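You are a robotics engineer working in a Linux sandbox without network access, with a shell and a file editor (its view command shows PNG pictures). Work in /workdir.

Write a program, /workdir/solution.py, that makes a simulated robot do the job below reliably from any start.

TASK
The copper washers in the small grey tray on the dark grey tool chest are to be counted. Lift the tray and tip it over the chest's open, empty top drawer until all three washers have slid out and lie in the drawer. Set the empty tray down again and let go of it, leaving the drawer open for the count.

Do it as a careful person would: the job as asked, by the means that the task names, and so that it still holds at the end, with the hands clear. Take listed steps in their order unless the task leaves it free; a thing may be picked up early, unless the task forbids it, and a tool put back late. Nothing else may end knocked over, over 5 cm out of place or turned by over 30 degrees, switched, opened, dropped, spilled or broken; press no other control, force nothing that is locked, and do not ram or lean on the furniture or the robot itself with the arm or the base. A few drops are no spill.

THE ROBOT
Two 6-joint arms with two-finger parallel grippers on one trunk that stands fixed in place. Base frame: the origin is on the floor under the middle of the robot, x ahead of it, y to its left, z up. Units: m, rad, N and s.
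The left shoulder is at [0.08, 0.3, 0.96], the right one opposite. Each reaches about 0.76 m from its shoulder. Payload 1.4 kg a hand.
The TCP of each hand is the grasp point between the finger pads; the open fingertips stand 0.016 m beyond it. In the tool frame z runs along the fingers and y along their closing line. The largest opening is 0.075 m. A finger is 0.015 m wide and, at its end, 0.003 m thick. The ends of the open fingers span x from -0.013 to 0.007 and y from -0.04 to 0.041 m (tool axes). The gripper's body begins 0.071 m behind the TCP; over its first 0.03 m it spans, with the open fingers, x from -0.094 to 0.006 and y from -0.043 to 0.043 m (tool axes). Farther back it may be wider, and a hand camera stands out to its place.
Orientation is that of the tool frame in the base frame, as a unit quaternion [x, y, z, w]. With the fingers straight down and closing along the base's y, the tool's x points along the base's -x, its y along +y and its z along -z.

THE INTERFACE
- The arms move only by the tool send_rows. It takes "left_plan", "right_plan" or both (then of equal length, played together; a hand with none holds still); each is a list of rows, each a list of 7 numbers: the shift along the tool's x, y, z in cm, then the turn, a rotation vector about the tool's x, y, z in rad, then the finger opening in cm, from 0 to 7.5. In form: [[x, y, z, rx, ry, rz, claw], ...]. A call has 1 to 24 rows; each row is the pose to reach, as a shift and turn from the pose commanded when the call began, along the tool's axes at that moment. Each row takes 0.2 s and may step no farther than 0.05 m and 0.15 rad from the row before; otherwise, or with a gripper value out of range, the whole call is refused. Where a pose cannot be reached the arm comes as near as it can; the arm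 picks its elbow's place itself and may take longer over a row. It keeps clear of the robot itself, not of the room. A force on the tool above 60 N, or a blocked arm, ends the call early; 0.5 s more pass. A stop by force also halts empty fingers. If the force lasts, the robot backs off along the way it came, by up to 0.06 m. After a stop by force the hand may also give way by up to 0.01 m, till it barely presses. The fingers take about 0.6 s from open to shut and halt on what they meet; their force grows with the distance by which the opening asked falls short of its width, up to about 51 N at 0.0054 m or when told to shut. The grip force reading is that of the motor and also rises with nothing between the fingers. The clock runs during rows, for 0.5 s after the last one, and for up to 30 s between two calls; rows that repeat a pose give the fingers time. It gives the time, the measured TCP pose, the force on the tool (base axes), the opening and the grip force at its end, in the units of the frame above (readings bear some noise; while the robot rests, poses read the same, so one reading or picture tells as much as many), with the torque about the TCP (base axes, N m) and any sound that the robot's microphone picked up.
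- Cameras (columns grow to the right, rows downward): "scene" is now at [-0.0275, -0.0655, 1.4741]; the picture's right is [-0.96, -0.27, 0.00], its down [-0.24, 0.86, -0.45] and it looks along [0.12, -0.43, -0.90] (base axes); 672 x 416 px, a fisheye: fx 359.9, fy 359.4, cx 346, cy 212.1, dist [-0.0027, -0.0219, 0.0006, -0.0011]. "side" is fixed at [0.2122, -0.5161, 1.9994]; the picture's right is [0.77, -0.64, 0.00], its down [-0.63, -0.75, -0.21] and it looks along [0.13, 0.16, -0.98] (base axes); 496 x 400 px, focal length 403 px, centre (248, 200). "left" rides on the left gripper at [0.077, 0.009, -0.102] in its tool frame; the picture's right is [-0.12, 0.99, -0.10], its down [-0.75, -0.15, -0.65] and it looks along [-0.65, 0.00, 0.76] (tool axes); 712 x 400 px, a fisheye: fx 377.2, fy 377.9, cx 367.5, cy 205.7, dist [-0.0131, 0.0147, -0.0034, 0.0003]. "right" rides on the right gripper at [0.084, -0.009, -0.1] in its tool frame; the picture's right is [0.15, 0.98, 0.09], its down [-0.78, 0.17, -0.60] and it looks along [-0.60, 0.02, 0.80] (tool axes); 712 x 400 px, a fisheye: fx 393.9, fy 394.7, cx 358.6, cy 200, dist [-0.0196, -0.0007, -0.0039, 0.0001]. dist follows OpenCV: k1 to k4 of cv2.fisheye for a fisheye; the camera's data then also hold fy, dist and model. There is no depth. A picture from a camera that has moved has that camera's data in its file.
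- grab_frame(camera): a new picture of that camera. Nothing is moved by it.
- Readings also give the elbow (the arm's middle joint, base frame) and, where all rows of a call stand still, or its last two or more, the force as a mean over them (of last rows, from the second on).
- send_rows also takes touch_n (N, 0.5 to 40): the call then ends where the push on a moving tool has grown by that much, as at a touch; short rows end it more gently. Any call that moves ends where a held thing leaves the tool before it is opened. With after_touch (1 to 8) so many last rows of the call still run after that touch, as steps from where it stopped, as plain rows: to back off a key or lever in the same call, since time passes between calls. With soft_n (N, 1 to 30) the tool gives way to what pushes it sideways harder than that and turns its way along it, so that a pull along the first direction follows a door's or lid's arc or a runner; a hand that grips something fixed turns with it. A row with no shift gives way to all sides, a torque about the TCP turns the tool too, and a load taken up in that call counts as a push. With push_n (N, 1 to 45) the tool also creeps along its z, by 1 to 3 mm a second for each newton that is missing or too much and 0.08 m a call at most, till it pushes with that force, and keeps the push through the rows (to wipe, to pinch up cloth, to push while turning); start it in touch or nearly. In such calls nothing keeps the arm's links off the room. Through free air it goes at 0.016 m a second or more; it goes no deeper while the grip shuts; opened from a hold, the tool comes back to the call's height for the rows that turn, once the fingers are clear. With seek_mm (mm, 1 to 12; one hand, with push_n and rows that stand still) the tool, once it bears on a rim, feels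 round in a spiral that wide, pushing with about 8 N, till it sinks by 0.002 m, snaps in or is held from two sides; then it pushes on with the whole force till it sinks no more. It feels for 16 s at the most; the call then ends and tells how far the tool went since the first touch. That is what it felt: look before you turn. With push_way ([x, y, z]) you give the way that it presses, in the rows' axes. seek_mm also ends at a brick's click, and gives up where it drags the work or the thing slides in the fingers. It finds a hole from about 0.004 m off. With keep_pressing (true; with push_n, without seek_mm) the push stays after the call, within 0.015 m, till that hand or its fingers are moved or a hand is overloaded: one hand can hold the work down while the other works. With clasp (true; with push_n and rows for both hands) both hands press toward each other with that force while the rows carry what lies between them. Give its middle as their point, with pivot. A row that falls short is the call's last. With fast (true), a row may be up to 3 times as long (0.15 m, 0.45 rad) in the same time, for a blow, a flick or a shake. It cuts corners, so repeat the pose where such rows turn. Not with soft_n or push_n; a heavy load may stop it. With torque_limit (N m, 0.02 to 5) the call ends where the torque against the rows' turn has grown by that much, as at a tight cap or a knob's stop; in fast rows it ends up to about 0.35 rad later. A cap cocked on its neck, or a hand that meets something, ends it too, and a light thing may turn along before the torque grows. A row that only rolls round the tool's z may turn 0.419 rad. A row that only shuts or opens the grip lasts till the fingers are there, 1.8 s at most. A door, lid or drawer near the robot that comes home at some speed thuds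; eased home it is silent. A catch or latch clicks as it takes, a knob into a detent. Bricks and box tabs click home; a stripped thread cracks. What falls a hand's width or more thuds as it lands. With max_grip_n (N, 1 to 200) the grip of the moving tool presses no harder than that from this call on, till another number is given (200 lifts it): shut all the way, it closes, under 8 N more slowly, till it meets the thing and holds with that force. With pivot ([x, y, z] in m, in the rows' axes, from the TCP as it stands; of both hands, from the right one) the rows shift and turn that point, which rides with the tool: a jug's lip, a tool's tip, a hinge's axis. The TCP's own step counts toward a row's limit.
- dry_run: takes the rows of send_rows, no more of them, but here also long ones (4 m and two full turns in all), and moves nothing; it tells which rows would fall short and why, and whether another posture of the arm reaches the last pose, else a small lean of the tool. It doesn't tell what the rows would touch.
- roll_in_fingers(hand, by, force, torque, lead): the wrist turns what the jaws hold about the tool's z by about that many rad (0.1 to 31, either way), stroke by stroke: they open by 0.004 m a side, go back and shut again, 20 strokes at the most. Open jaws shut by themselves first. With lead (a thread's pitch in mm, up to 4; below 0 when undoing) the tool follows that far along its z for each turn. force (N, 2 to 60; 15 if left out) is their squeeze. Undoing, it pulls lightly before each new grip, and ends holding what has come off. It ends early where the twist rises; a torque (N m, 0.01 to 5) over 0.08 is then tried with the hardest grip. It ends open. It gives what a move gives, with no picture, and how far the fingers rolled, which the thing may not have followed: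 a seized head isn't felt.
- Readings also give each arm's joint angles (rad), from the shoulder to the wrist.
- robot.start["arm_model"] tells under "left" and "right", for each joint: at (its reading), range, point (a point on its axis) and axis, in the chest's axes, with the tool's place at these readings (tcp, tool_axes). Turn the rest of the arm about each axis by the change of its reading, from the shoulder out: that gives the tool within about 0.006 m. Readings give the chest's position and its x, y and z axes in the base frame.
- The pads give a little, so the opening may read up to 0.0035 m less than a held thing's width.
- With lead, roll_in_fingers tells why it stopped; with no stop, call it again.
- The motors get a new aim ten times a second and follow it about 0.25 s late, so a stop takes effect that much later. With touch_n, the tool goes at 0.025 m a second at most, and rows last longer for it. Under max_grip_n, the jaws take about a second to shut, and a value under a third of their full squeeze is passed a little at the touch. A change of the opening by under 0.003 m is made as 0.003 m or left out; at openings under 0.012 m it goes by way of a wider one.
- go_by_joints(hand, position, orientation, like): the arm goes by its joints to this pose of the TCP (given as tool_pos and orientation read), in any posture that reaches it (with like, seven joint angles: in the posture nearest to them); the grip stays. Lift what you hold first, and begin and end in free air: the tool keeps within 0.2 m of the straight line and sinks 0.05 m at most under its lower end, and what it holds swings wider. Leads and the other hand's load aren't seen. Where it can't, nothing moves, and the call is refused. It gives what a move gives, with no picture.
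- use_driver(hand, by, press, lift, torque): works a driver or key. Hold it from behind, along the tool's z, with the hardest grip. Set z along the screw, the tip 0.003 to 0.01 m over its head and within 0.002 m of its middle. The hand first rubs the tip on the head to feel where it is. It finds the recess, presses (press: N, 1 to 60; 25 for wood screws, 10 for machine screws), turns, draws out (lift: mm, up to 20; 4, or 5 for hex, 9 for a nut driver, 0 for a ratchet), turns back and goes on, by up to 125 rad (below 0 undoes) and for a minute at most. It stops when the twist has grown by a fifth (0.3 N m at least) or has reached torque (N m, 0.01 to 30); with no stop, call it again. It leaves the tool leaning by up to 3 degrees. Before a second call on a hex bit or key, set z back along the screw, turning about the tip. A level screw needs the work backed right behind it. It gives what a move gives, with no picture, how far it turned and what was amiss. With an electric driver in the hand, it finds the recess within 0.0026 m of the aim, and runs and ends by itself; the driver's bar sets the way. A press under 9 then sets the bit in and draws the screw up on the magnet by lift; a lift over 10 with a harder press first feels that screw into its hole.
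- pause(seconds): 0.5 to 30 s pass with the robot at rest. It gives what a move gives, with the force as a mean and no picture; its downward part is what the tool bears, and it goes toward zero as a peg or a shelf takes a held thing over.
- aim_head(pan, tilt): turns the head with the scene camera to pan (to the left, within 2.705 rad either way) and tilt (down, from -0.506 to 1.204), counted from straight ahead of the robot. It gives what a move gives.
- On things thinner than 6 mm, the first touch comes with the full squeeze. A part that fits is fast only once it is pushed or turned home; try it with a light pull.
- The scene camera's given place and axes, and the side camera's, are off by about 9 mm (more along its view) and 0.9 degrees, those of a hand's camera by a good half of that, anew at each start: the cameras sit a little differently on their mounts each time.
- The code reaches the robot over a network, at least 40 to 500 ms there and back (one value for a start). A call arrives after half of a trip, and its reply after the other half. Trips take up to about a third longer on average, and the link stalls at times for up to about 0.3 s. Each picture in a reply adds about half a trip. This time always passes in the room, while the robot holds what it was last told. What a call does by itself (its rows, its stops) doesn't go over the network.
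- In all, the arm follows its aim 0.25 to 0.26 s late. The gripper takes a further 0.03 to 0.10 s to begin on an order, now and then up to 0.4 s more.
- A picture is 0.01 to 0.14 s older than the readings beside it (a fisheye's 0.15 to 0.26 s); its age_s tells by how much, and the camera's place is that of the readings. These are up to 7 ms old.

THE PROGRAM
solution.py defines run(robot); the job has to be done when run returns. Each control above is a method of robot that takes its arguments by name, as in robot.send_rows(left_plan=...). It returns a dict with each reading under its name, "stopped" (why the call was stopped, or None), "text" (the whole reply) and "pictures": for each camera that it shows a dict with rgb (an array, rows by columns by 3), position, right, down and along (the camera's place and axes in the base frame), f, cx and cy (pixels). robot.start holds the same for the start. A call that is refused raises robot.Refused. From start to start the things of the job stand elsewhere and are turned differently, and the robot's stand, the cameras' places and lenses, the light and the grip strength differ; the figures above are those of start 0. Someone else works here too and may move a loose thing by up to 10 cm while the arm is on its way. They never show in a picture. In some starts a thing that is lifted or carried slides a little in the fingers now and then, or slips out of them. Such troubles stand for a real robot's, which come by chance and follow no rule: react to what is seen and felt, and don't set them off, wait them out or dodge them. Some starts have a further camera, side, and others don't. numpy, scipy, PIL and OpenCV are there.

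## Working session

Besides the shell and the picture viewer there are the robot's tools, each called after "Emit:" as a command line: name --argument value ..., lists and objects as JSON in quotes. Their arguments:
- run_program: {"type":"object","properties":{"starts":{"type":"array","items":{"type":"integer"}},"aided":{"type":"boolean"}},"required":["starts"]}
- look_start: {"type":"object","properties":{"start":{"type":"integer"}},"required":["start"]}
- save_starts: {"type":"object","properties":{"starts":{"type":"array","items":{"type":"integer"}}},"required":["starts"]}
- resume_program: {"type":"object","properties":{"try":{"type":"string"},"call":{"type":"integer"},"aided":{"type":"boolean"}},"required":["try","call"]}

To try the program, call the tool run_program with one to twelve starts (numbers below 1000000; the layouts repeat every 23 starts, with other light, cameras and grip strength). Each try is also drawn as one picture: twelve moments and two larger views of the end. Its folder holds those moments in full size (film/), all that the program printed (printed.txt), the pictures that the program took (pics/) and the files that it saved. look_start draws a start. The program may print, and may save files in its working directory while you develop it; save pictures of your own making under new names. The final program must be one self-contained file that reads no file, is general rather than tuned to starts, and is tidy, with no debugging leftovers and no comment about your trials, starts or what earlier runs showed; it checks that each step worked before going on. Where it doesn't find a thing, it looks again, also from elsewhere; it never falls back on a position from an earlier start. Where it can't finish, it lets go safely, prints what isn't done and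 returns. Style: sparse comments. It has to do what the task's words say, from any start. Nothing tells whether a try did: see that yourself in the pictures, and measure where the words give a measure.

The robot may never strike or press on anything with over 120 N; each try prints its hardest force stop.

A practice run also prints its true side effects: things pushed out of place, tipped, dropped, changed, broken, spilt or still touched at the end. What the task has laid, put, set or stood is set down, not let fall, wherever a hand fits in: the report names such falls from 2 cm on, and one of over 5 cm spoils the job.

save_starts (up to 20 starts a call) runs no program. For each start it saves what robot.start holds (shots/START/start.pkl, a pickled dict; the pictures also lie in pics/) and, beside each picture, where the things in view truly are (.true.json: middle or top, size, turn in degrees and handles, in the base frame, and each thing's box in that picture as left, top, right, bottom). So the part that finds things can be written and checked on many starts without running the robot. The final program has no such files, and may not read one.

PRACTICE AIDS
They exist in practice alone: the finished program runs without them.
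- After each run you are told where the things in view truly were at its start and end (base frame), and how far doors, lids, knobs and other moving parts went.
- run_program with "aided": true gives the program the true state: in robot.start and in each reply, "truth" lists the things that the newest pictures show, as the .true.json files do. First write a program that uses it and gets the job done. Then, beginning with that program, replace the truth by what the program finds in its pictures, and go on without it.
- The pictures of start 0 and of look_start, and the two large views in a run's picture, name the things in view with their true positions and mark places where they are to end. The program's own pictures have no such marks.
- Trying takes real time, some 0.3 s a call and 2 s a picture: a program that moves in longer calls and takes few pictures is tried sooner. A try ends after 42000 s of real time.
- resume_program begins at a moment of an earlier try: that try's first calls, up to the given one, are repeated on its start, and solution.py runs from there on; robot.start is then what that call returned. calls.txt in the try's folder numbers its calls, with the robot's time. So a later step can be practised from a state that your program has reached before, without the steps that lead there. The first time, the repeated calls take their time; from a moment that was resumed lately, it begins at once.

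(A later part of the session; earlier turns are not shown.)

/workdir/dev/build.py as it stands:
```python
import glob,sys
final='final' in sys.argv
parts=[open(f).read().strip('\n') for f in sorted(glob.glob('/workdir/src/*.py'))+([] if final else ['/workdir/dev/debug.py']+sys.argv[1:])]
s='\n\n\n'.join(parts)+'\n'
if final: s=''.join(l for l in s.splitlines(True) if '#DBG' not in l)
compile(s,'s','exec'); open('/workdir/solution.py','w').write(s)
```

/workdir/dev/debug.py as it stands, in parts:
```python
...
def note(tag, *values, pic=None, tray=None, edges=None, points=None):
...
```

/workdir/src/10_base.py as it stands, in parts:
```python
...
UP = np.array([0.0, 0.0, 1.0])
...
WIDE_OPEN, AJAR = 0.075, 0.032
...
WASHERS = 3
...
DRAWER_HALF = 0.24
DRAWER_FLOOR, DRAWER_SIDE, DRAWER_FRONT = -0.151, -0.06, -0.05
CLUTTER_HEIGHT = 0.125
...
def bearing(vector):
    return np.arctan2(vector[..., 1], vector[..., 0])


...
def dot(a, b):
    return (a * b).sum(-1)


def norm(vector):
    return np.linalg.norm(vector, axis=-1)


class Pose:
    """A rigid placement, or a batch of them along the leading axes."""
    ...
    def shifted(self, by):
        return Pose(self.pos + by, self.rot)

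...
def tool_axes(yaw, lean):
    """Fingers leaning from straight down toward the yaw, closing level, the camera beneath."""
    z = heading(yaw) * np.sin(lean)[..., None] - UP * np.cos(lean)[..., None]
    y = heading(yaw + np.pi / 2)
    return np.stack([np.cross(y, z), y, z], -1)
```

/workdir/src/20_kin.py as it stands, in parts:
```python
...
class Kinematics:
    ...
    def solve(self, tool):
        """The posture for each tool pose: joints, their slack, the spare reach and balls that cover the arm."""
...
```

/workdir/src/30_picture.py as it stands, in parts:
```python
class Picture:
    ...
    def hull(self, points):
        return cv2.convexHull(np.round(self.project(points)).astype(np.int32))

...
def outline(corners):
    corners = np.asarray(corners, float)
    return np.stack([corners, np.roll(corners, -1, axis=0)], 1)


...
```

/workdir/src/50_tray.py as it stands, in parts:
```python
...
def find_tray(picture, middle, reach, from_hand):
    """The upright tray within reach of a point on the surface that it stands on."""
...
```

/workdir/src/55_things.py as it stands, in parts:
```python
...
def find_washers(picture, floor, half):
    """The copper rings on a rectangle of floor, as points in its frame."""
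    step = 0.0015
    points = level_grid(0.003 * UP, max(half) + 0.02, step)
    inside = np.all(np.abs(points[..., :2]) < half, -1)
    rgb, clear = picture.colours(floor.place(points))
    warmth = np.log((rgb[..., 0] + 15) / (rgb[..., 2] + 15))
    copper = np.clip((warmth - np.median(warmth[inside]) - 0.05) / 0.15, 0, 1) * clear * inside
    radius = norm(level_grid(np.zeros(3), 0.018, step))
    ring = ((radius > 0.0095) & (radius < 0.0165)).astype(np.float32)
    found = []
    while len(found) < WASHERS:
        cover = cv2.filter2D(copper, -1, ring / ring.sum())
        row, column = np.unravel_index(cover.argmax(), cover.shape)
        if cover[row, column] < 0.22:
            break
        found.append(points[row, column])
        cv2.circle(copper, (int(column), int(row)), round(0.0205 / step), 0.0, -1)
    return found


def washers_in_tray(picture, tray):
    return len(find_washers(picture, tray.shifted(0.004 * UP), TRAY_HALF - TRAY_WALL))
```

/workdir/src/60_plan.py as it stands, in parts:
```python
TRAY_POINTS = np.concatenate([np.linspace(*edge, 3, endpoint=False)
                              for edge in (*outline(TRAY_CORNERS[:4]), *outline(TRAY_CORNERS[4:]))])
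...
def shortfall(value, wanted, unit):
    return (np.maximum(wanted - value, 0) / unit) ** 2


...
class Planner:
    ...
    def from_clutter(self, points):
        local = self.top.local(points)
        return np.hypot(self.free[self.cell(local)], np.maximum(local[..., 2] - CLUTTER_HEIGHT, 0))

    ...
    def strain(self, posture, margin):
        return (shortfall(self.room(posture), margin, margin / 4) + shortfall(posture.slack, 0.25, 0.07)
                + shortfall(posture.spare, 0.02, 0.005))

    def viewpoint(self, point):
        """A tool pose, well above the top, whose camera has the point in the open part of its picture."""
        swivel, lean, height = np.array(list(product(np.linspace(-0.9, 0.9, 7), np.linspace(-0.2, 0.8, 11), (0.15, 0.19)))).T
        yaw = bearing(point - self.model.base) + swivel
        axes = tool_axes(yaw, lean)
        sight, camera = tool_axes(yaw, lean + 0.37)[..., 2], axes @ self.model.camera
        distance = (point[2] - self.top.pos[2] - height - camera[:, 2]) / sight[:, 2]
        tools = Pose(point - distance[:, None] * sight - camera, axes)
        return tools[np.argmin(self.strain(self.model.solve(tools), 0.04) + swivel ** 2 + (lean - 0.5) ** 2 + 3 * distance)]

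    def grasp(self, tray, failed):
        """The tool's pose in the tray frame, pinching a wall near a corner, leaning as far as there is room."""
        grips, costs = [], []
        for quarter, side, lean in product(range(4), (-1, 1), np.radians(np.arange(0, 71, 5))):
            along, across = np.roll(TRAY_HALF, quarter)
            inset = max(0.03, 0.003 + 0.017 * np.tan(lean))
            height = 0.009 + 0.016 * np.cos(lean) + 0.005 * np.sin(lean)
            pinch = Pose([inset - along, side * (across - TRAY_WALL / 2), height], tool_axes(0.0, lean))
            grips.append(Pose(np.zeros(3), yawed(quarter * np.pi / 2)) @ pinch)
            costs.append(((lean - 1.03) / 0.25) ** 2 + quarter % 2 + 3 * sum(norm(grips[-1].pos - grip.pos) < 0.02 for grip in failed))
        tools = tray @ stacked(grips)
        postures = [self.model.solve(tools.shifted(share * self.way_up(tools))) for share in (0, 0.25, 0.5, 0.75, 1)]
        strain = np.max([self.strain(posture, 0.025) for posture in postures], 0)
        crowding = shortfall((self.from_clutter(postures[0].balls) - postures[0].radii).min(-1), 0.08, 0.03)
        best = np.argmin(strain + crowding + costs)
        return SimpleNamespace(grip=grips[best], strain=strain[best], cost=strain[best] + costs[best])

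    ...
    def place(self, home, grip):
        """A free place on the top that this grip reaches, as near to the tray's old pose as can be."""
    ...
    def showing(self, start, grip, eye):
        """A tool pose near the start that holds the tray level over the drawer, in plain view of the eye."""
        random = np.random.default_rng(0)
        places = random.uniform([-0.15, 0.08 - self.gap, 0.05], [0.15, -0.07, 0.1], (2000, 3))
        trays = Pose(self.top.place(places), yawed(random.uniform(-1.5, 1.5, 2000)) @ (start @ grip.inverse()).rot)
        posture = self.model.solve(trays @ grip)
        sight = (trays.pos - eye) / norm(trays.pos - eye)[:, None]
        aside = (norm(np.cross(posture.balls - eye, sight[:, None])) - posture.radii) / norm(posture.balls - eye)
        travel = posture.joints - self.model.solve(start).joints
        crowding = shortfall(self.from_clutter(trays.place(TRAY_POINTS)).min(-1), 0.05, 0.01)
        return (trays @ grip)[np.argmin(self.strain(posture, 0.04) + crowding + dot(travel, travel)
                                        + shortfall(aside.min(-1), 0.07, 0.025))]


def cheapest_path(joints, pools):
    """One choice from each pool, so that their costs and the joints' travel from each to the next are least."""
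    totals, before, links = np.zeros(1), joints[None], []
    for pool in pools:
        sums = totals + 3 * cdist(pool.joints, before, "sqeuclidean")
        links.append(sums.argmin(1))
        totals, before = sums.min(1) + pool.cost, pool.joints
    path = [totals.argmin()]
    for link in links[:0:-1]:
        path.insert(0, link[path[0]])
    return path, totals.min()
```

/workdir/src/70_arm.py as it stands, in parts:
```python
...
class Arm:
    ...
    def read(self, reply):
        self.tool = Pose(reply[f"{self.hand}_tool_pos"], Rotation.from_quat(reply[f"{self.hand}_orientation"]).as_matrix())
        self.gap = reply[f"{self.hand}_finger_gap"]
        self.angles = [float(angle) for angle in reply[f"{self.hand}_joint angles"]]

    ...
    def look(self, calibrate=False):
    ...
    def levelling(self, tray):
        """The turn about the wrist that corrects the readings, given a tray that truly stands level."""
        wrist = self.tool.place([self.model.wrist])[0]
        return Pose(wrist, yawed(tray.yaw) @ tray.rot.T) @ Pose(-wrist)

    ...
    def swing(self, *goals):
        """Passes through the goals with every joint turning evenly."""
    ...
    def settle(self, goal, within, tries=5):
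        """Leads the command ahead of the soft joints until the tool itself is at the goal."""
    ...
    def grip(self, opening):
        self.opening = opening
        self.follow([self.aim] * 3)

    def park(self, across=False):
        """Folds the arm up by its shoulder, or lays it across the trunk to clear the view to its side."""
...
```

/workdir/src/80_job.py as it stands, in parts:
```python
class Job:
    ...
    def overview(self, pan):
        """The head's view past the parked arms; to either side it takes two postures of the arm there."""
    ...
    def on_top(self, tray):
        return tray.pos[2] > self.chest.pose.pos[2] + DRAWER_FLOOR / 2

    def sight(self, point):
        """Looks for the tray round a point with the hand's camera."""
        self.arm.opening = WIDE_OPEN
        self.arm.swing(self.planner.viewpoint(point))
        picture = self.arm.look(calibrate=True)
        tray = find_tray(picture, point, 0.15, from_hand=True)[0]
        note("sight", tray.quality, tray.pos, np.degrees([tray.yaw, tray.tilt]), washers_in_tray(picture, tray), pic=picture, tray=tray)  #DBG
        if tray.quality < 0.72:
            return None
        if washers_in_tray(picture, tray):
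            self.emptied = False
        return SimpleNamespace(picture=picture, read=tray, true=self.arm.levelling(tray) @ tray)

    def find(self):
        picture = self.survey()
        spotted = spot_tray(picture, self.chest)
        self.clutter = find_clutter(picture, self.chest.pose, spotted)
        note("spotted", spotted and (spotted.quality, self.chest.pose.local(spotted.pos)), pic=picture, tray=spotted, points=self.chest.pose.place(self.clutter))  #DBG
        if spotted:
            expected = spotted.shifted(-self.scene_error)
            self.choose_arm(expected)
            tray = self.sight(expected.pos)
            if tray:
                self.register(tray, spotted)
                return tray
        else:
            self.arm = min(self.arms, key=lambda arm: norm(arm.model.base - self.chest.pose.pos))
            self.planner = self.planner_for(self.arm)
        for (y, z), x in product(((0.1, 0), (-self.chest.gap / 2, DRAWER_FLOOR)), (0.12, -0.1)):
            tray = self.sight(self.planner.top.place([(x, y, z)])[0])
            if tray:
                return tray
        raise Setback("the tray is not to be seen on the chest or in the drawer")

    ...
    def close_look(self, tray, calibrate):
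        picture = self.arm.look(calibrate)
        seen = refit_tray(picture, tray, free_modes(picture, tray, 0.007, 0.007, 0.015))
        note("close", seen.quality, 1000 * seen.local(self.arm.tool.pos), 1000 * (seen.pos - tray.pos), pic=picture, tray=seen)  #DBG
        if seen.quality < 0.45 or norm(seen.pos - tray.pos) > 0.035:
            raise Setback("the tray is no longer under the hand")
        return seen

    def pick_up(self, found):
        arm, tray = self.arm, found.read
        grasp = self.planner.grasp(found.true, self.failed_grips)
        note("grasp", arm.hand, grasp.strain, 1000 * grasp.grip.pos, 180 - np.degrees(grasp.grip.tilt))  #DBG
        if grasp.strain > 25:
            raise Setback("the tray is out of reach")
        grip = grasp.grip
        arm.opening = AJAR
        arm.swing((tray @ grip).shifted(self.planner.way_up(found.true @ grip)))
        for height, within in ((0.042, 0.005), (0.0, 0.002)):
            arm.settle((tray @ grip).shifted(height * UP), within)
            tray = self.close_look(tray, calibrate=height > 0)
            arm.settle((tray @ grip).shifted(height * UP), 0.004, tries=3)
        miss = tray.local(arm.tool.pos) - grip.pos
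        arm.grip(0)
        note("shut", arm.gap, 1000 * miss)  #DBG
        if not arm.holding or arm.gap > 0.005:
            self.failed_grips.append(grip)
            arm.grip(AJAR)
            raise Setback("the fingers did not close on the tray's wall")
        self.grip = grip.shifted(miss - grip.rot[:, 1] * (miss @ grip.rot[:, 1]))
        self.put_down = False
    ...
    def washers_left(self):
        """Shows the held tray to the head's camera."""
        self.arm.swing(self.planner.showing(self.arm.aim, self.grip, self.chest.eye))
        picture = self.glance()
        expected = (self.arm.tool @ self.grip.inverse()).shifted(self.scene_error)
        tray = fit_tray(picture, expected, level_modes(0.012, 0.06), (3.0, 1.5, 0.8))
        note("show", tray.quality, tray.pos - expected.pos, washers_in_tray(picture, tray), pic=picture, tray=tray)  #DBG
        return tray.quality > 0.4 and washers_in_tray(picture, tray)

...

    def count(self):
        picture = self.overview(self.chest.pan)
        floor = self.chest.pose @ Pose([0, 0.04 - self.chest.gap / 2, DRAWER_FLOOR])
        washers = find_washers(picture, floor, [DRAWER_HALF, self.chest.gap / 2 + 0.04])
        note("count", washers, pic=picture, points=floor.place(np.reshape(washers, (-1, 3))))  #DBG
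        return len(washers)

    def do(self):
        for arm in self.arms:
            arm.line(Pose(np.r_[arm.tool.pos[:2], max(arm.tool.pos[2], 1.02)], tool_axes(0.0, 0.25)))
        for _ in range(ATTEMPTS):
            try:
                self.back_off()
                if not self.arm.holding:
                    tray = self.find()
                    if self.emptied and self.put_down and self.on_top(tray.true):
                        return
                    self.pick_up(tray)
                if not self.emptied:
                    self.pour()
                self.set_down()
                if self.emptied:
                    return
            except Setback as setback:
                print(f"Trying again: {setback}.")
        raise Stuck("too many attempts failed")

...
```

View /workdir/dev/m.png

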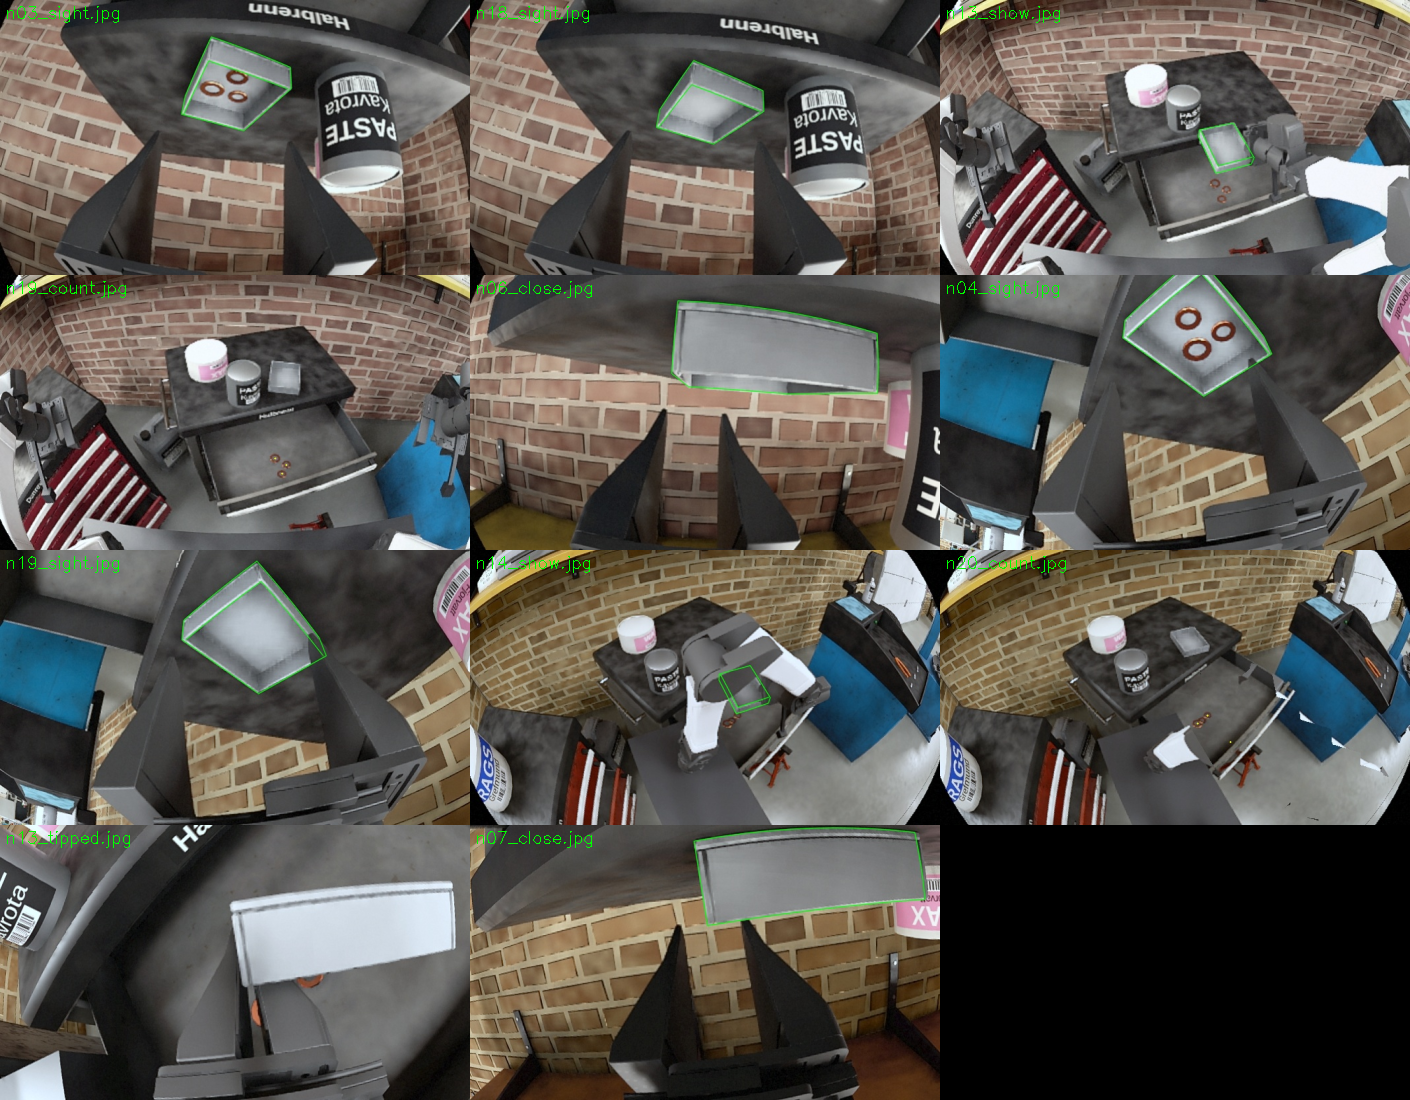

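```bash
cd /workdir; python - <<'E'
p='/workdir/src/60_plan.py'; s=open(p).read()
a=s.index('    def viewpoint'); b=s.index('    def grasp')
s=s[:a]+'''    def viewpoint(self, point, mount, side):
        """A tool pose, well above the top, whose camera has the point in the open part of its picture."""
        swivel, lean, distance = np.array(list(product(np.linspace(-0.9, 0.9, 7), np.linspace(-0.2, 0.8, 11),
                                                       np.linspace(0.32, 0.44, 7)))).T
        axes = tool_axes(bearing(point - self.model.base) + swivel, lean)
        tools = Pose(point, axes) @ Pose(-mount.place(np.outer(distance, [0, -0.2, 0.98])))
        height = tools.pos[:, 2] - self.top.pos[2]
        return tools[np.argmin(self.strain(self.model.solve(tools), 0.04) + shortfall(height, CLUTTER_HEIGHT + 0.025, 0.005)
                               + (swivel - 0.4 * side) ** 2 + (lean - 0.45) ** 2 + 5 * distance)]

'''+s[b:]
a=s.index('        sight = (trays.pos - eye)'); b=s.index('\n\ndef cheapest_path')
s=s[:a]+'''        points = trays.place(TRAY_POINTS)
        sights = (points - eye)[:, ::2] / norm(points - eye)[:, ::2, None]
        hidden = norm(np.cross(posture.balls[:, None] - eye, sights[:, :, None])) < posture.radii + 0.018
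        travel = posture.joints - self.model.solve(start).joints
        crowding = shortfall(self.from_clutter(points).min(-1), 0.05, 0.01)
        return (trays @ grip)[np.argmin(self.strain(posture, 0.05) + crowding + dot(travel, travel)
                                        + 8 * hidden.any(-1).mean(-1))]
'''+s[b:]
open(p,'w').write(s)

p='/workdir/src/80_job.py'; s=open(p).read()
a=s.index('    def sight'); b=s.index('    def find(self)')
s=s[:a]+'''    def look_at(self, point, side=0):
        view = self.planner.viewpoint(point, self.arm.mount, side)
        self.arm.opening = WIDE_OPEN
        self.arm.swing(view)
        self.arm.settle(view, 0.008, tries=1)
        return self.arm.look(calibrate=True)

    def sight(self, point):
        """Looks for the tray round a point with the hand's camera, and again from either side while in doubt."""
        for side, enough in ((0, 0.8), (1, 0.75), (-1, 0.7)):
            picture = self.look_at(point, side)
            tray = find_tray(picture, point, 0.15, from_hand=True)[0]
            note("sight", tray.quality, tray.pos, np.degrees([tray.yaw, tray.tilt]), washers_in_tray(picture, tray), pic=picture, tray=tray)  #DBG
            if tray.quality < 0.55:
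                break
            if tray.quality > enough:
                self.emptied = self.emptied and not washers_in_tray(picture, tray)
                return SimpleNamespace(picture=picture, read=tray, true=self.arm.levelling(tray) @ tray)
            point = np.r_[tray.pos[:2], point[2]]
        return None

'''+s[b:]
s=s.replace('''        for height, within in ((0.042, 0.005), (0.0, 0.002)):
            arm.settle((tray @ grip).shifted(height * UP), within)
            tray = self.close_look(tray, calibrate=height > 0)
            arm.settle((tray @ grip).shifted(height * UP), 0.004, tries=3)
''','''        back = 0.025 * self.on_top(found.true) * np.cross(UP, grip.rot[:, 1])
        arm.settle(tray @ grip.shifted(0.048 * UP + back), 0.006)
        tray = self.close_look(tray, calibrate=True)
        arm.settle(tray @ grip.shifted(0.033 * UP), 0.004)
        arm.settle(tray @ grip, 0.002)
        tray = self.close_look(tray, calibrate=False)
        arm.settle(tray @ grip, 0.004, tries=3)
''')
s=s.replace("if seen.quality < 0.45 or norm","if seen.quality < 0.4 or norm")
s=s.replace("return tray.quality > 0.4 and washers_in_tray","return tray.quality > 0.3 and washers_in_tray")
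a=s.index('    def count'); b=s.index('    def do(self)')
s=s[:a]+'''    def count(self):
        """How many washers are to be seen in the drawer, from the head or else from the hand."""
        seen = washers_in_drawer(self.overview(self.chest.pan), self.chest.pose, self.chest.gap)
        for x in (-0.08, 0.08):
            if seen < WASHERS:
                picture = self.look_at(self.planner.top.place([(x, -self.chest.gap / 2, DRAWER_FLOOR)])[0])
                seen = max(seen, washers_in_drawer(picture, self.planner.top, self.chest.gap))
        self.arm.park()
        return seen

'''+s[b:]
open(p,'w').write(s)

p='/workdir/src/55_things.py'; s=open(p).read()
s=s.replace('''    ring = ((radius > 0.0095) & (radius < 0.0165)).astype(np.float32)
''','''    ring = ((radius > 0.0095) & (radius < 0.0165)).astype(np.float32)
''').replace("cv2.circle(copper, (int(column), int(row)), round(0.0205 / step), 0.0, -1)","cv2.circle(copper, (int(column), int(row)), round(0.019 / step), 0.0, -1)")
s+='''

def washers_in_drawer(picture, top, gap):
    rim = [(x * DRAWER_HALF, y, DRAWER_FRONT) for x, y in ((-1, 0.08), (-1, -gap), (1, -gap), (1, 0.08))]
    opening = top.place(np.concatenate([np.linspace(*edge, 9) for edge in outline(rim)]))
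    picture.clear *= cv2.fillConvexPoly(np.zeros_like(picture.clear), picture.hull(opening), 1.0)
    washers = find_washers(picture, top @ Pose([0, 0.04 - gap / 2, DRAWER_FLOOR]), [DRAWER_HALF, gap / 2 + 0.04])
    note("count", washers, pic=picture, points=(top @ Pose([0, 0.04 - gap / 2, DRAWER_FLOOR])).place(np.reshape(washers, (-1, 3))))  #DBG
    return len(washers)
'''
open(p,'w').write(s)
E
python dev/build.py
```

```text
(no output)
```

Emit:
run_program --starts '[46,0,20,57,62,53]'

```text
start 46: the program ran to its end; ended at 106 s after 76 calls; force stops 0; side effects: none; picture: runs/011_start46/film.png
truly, at the start (base frame, m): bolt tray middle [0.303, -0.782, 0.858], turned -90.0 degrees; grey chest first drawer inside top [0.324, -0.59, 0.692], turned -158.0 degrees; sealing washer middle [0.303, -0.762, 0.849], turned -90.0 degrees; sealing washer middle [0.321, -0.802, 0.849], turned -90.0 degrees; sealing washer middle [0.283, -0.802, 0.849], turned -90.0 degrees; grey chest first drawer middle [0.309, -0.552, 0.718], slid to 0.262 (shut 0.0, open 0.312)
truly, at the end (base frame, m): bolt tray middle [0.299, -0.792, 0.858], turned -94.0 degrees; grey chest first drawer inside top [0.324, -0.59, 0.692], turned -158.0 degrees; sealing washer middle [0.349, -0.543, 0.697], turned -6.0 degrees; sealing washer middle [0.366, -0.607, 0.694], turned 44.0 degrees; sealing washer middle [0.339, -0.539, 0.694], turned -58.0 degrees; grey chest first drawer middle [0.309, -0.552, 0.718], slid to 0.262 (shut 0.0, open 0.312)
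truly, parts that move: grey chest first drawer slides from 0 (shut) to 312 (open) mm: 262 at the start, 262 to 262 on the way, 262 at the end; grey chest second drawer slides from 0 (shut) to 312 (open) mm: 47.2 at the start, 47.2 to 47.2 on the way, 47.2 at the end; grey chest third drawer slides from 0 (shut) to 312 (open) mm: 37.7 at the start, 37.7 to 37.7 on the way, 37.7 at the end
The tray stands empty on the chest; 3 of 3 washers are in sight in the drawer.

start 0: the program ran to its end; ended at 117 s after 80 calls; force stops 0; side effects: none; picture: runs/011_start0/film.png
truly, at the start (base frame, m): bolt tray middle [0.303, -0.782, 0.858], turned -90.0 degrees; grey chest first drawer inside top [0.324, -0.59, 0.692], turned -158.0 degrees; sealing washer middle [0.303, -0.762, 0.849], turned -90.0 degrees; sealing washer middle [0.321, -0.802, 0.849], turned -90.0 degrees; sealing washer middle [0.283, -0.802, 0.849], turned -90.0 degrees; grey chest first drawer middle [0.309, -0.552, 0.718], slid to 0.262 (shut 0.0, open 0.312)
truly, at the end (base frame, m): 
truly, parts that move: grey chest first drawer slides from 0 (shut) to 312 (open) mm: 262 at the start, 262 to 262 on the way, 262 at the end; grey chest second drawer slides from 0 (shut) to 312 (open) mm: 47.2 at the start, 47.2 to 47.2 on the way, 47.2 at the end; grey chest third drawer slides from 0 (shut) to 312 (open) mm: 37.7 at the start, 37.7 to 37.7 on the way, 37.7 at the end
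The tray stands empty on the chest; 3 of 3 washers are in sight in the drawer.

start 20: the program ran to its end; ended at 399 s after 264 calls; force stops 0; side effects: none; picture: runs/011_start20/film.png
truly, at the start (base frame, m): bolt tray middle [0.373, 0.72, 0.864], turned 44.0 degrees; grey chest first drawer inside top [0.269, 0.608, 0.698], turned -24.0 degrees; sealing washer middle [0.359, 0.706, 0.854], turned 44.0 degrees; sealing washer middle [0.375, 0.746, 0.854], turned 44.0 degrees; sealing washer middle [0.402, 0.719, 0.854], turned 44.0 degrees; grey chest first drawer middle [0.252, 0.57, 0.723], slid to 0.22 (shut 0.0, open 0.312); paste tin middle [0.221, 0.832, 0.897], turned -45.0 degrees; balance weight middle [0.625, -0.314, 0.795], turned -34.0 degrees; grey chest second drawer middle [0.34, 0.772, 0.623], slid to 0.0 (shut 0.0, open 0.312); balance weight middle [0.725, -0.38, 0.795], turned -34.0 degrees; pliers middle [0.784, -0.252, 0.794], turned 36.0 degrees; grey chest third drawer middle [0.34, 0.772, 0.523], slid to 0.0 (shut 0.0, open 0.312); wax tub middle [0.246, 1.028, 0.894], turned -17.0 degrees
truly, at the end (base frame, m): bolt tray middle [0.311, 0.533, 0.713], turned 53.0 degrees; grey chest first drawer inside top [0.269, 0.608, 0.698], turned -24.0 degrees; sealing washer middle [0.182, 0.555, 0.699], turned 171.0 degrees; sealing washer middle [0.194, 0.5, 0.699], turned 96.0 degrees; sealing washer middle [0.188, 0.577, 0.701], turned 164.0 degrees; grey chest first drawer middle [0.252, 0.57, 0.723], slid to 0.2201 (shut 0.0, open 0.312)
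truly, parts that move: grey chest first drawer slides from 0 (shut) to 312 (open) mm: 220 at the start, 220 to 220.1 on the way, 220.1 at the end; grey chest second drawer slides from 0 (shut) to 312 (open) mm: 0 at the start, 0 to 0 on the way, 0 at the end; grey chest third drawer slides from 0 (shut) to 312 (open) mm: 0 at the start, 0 to 0 on the way, 0 at the end
Trying again: the tray slipped out of the fingers.
Trying again: the tray slipped out of the fingers.
Trying again: the tray is no longer under the hand.
Trying again: the tray is no longer under the hand.
Trying again: the tray is no longer under the hand.
Trying again: the tray is no longer under the hand.
Trying again: the tray is no longer under the hand.
Trying again: the tray is no longer under the hand.
Stopped because too many attempts failed. Not done: tipping the washers out, setting the tray down.

start 57: the program ran to its end; ended at 207 s after 155 calls; force stops 0; side effects: none; picture: runs/011_start57/film.png
truly, at the start (base frame, m): bolt tray middle [0.765, -0.228, 0.86], turned -40.0 degrees; grey chest first drawer inside top [0.683, -0.087, 0.694], turned -108.0 degrees; sealing washer middle [0.75, -0.215, 0.851], turned -40.0 degrees; sealing washer middle [0.792, -0.227, 0.851], turned -40.0 degrees; sealing washer middle [0.767, -0.256, 0.851], turned -40.0 degrees; grey chest first drawer middle [0.644, -0.075, 0.72], slid to 0.22 (shut 0.0, open 0.312)
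truly, at the end (base frame, m): bolt tray middle [0.753, -0.24, 0.86], turned -39.0 degrees; grey chest first drawer inside top [0.683, -0.087, 0.694], turned -108.0 degrees; sealing washer middle [0.543, -0.026, 0.696], turned 131.0 degrees; sealing washer middle [0.566, -0.057, 0.696], turned 85.0 degrees; sealing washer middle [0.575, -0.015, 0.696], turned 48.0 degrees
truly, parts that move: grey chest first drawer slides from 0 (shut) to 312 (open) mm: 220 at the start, 220 to 220.3 on the way, 220.3 at the end; grey chest second drawer slides from 0 (shut) to 312 (open) mm: 0 at the start, 0 to 0 on the way, 0 at the end; grey chest third drawer slides from 0 (shut) to 312 (open) mm: 46.9 at the start, 46.9 to 46.9 on the way, 46.9 at the end
Trying again: the tray is no longer under the hand.
Trying again: the tray is no longer under the hand.
Trying again: the tray is no longer under the hand.
Trying again: the tray is no longer under the hand.
The tray stands empty on the chest; 3 of 3 washers are in sight in the drawer.

start 62: the program ran to its end; ended at 112 s after 77 calls; force stops 0; side effects: none; picture: runs/011_start62/film.png
truly, at the start (base frame, m): bolt tray middle [0.636, -0.12, 0.852], turned -7.0 degrees; grey chest first drawer inside top [0.408, -0.131, 0.686], turned -75.0 degrees; sealing washer middle [0.616, -0.118, 0.842], turned -7.0 degrees; sealing washer middle [0.658, -0.105, 0.842], turned -7.0 degrees; sealing washer middle [0.653, -0.142, 0.842], turned -7.0 degrees; grey chest first drawer middle [0.368, -0.142, 0.712], slid to 0.2976 (shut 0.0, open 0.312); paste tin middle [0.586, 0.022, 0.897], turned -48.0 degrees
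truly, at the end (base frame, m): bolt tray middle [0.645, -0.118, 0.852], turned -9.0 degrees; grey chest first drawer inside top [0.408, -0.131, 0.686], turned -75.0 degrees; sealing washer middle [0.379, -0.077, 0.69], turned -97.0 degrees; sealing washer middle [0.325, -0.116, 0.687], turned 32.0 degrees; sealing washer middle [0.379, -0.071, 0.687], turned 42.0 degrees; combination spanner middle [0.231, 0.695, 0.809], turned -32.0 degrees; red chest first drawer middle [0.248, 0.723, 0.831], slid to 0.0 (shut 0.0, open 0.328); rag tub middle [0.384, 0.79, 1.042], turned -32.0 degrees; grey chest first drawer middle [0.368, -0.142, 0.712], slid to 0.2976 (shut 0.0, open 0.312)
truly, parts that move: grey chest first drawer slides from 0 (shut) to 312 (open) mm: 297.6 at the start, 297.6 to 297.6 on the way, 297.6 at the end; red chest first drawer slides from 0 (shut) to 328 (open) mm: 0 at the start, 0 to 0 on the way, 0 at the end; grey chest second drawer slides from 0 (shut) to 312 (open) mm: 0 at the start, 0 to 0 on the way, 0 at the end; grey chest third drawer slides from 0 (shut) to 312 (open) mm: 45.3 at the start, 45.3 to 45.3 on the way, 45.3 at the end
The tray stands empty on the chest; 3 of 3 washers are in sight in the drawer.

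start 53: the program ran to its end; ended at 127 s after 78 calls; force stops 0; side effects: none; picture: runs/011_start53/film.png
truly, at the start (base frame, m): bolt tray middle [0.264, 0.798, 0.861], turned 41.0 degrees; grey chest first drawer inside top [0.092, 0.69, 0.695], turned -27.0 degrees; sealing washer middle [0.249, 0.785, 0.852], turned 41.0 degrees; sealing washer middle [0.267, 0.825, 0.852], turned 41.0 degrees; sealing washer middle [0.292, 0.797, 0.852], turned 41.0 degrees; balance weight middle [0.421, -0.203, 0.792], turned -37.0 degrees; balance weight middle [0.517, -0.275, 0.792], turned -37.0 degrees; balance weight middle [0.613, -0.347, 0.792], turned -37.0 degrees; balancer main switch middle [0.365, -0.278, 0.646], turned to 0.0 degrees (shut 0.0, open 90.0); pliers middle [0.583, -0.15, 0.791], turned 33.0 degrees; shop rag middle [0.772, 0.198, 0.927], its own corners [[0.627, 0.194, 0.927], [0.797, 0.059, 0.927], [0.91, 0.2, 0.927], [0.74, 0.334, 0.927]], 100% lying open
truly, at the end (base frame, m): bolt tray middle [0.257, 0.798, 0.861], turned 37.0 degrees; grey chest first drawer inside top [0.092, 0.69, 0.695], turned -27.0 degrees; sealing washer middle [0.025, 0.651, 0.697], turned -53.0 degrees; sealing washer middle [-0.022, 0.575, 0.71], turned -149.0 degrees; sealing washer middle [0.018, 0.701, 0.697], turned -53.0 degrees; balance weight middle [0.421, -0.203, 0.792], turned -37.0 degrees; balance weight middle [0.517, -0.275, 0.792], turned -37.0 degrees; balancer main switch middle [0.365, -0.278, 0.646], turned to 0.0 degrees (shut 0.0, open 90.0); balance weight middle [0.613, -0.347, 0.792], turned -37.0 degrees
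truly, parts that move: balancer main switch turns from 0 (shut) to 90 (open) degrees: 0 at the start, 0 to 0 on the way, 0 at the end; grey chest first drawer slides from 0 (shut) to 312 (open) mm: 271.4 at the start, 271.4 to 271.4 on the way, 271.4 at the end; grey chest second drawer slides from 0 (shut) to 312 (open) mm: 0 at the start, 0 to 0 on the way, 0 at the end; grey chest third drawer slides from 0 (shut) to 312 (open) mm: 48.4 at the start, 48.4 to 48.4 on the way, 48.4 at the end
The tray stands empty on the chest; 3 of 3 washers are in sight in the drawer.
```

```bash
cd /workdir && ls && ls src dev runs | head -120 && wc -l src/*.py
```

```text
dev
pics
runs
shots
solution.py
src
start0
dev:
arm0.py
build.py
cam.py
chestfits.pkl
debug.py
exp1.py
exp2.py
exp3.py
exp4.py
exp5.py
exp6.py
geo0.py
kin.py
lib.py
m.png
m0.png
m1.png
m2.png
mm.py
mont.py
plan0.py
s1.py
s2.py
summ.py
t_chest.py
t_chest2.py
t_f0.py
t_f1.py
t_f2.py
t_f3.py
t_f4.py
t_park.py
t_plan.py
t_s1.py
t_top.py
t_tray.py

runs:
003_start3
004_start0
005_start0
006_start3
007_start0
007_start6
008_start0
008_start1
008_start11
008_start2
008_start20
008_start4
008_start5
008_start8
009_start0
009_start11
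009_start14
009_start15
009_start16
009_start20
009_start7
009_start8
010_start46
010_start48
010_start54
011_start0
011_start20
011_start46
011_start53
011_start57
011_start62

src:
10_base.py
20_kin.py
30_picture.py
40_chest.py
45_mask.py
50_tray.py
55_things.py
60_plan.py
70_arm.py
80_job.py
  113 src/10_base.py
   74 src/20_kin.py
  162 src/30_picture.py
   75 src/40_chest.py
   32 src/45_mask.py
   90 src/50_tray.py
   58 src/55_things.py
  165 src/60_plan.py
  100 src/70_arm.py
  293 src/80_job.py
 1162 total
```

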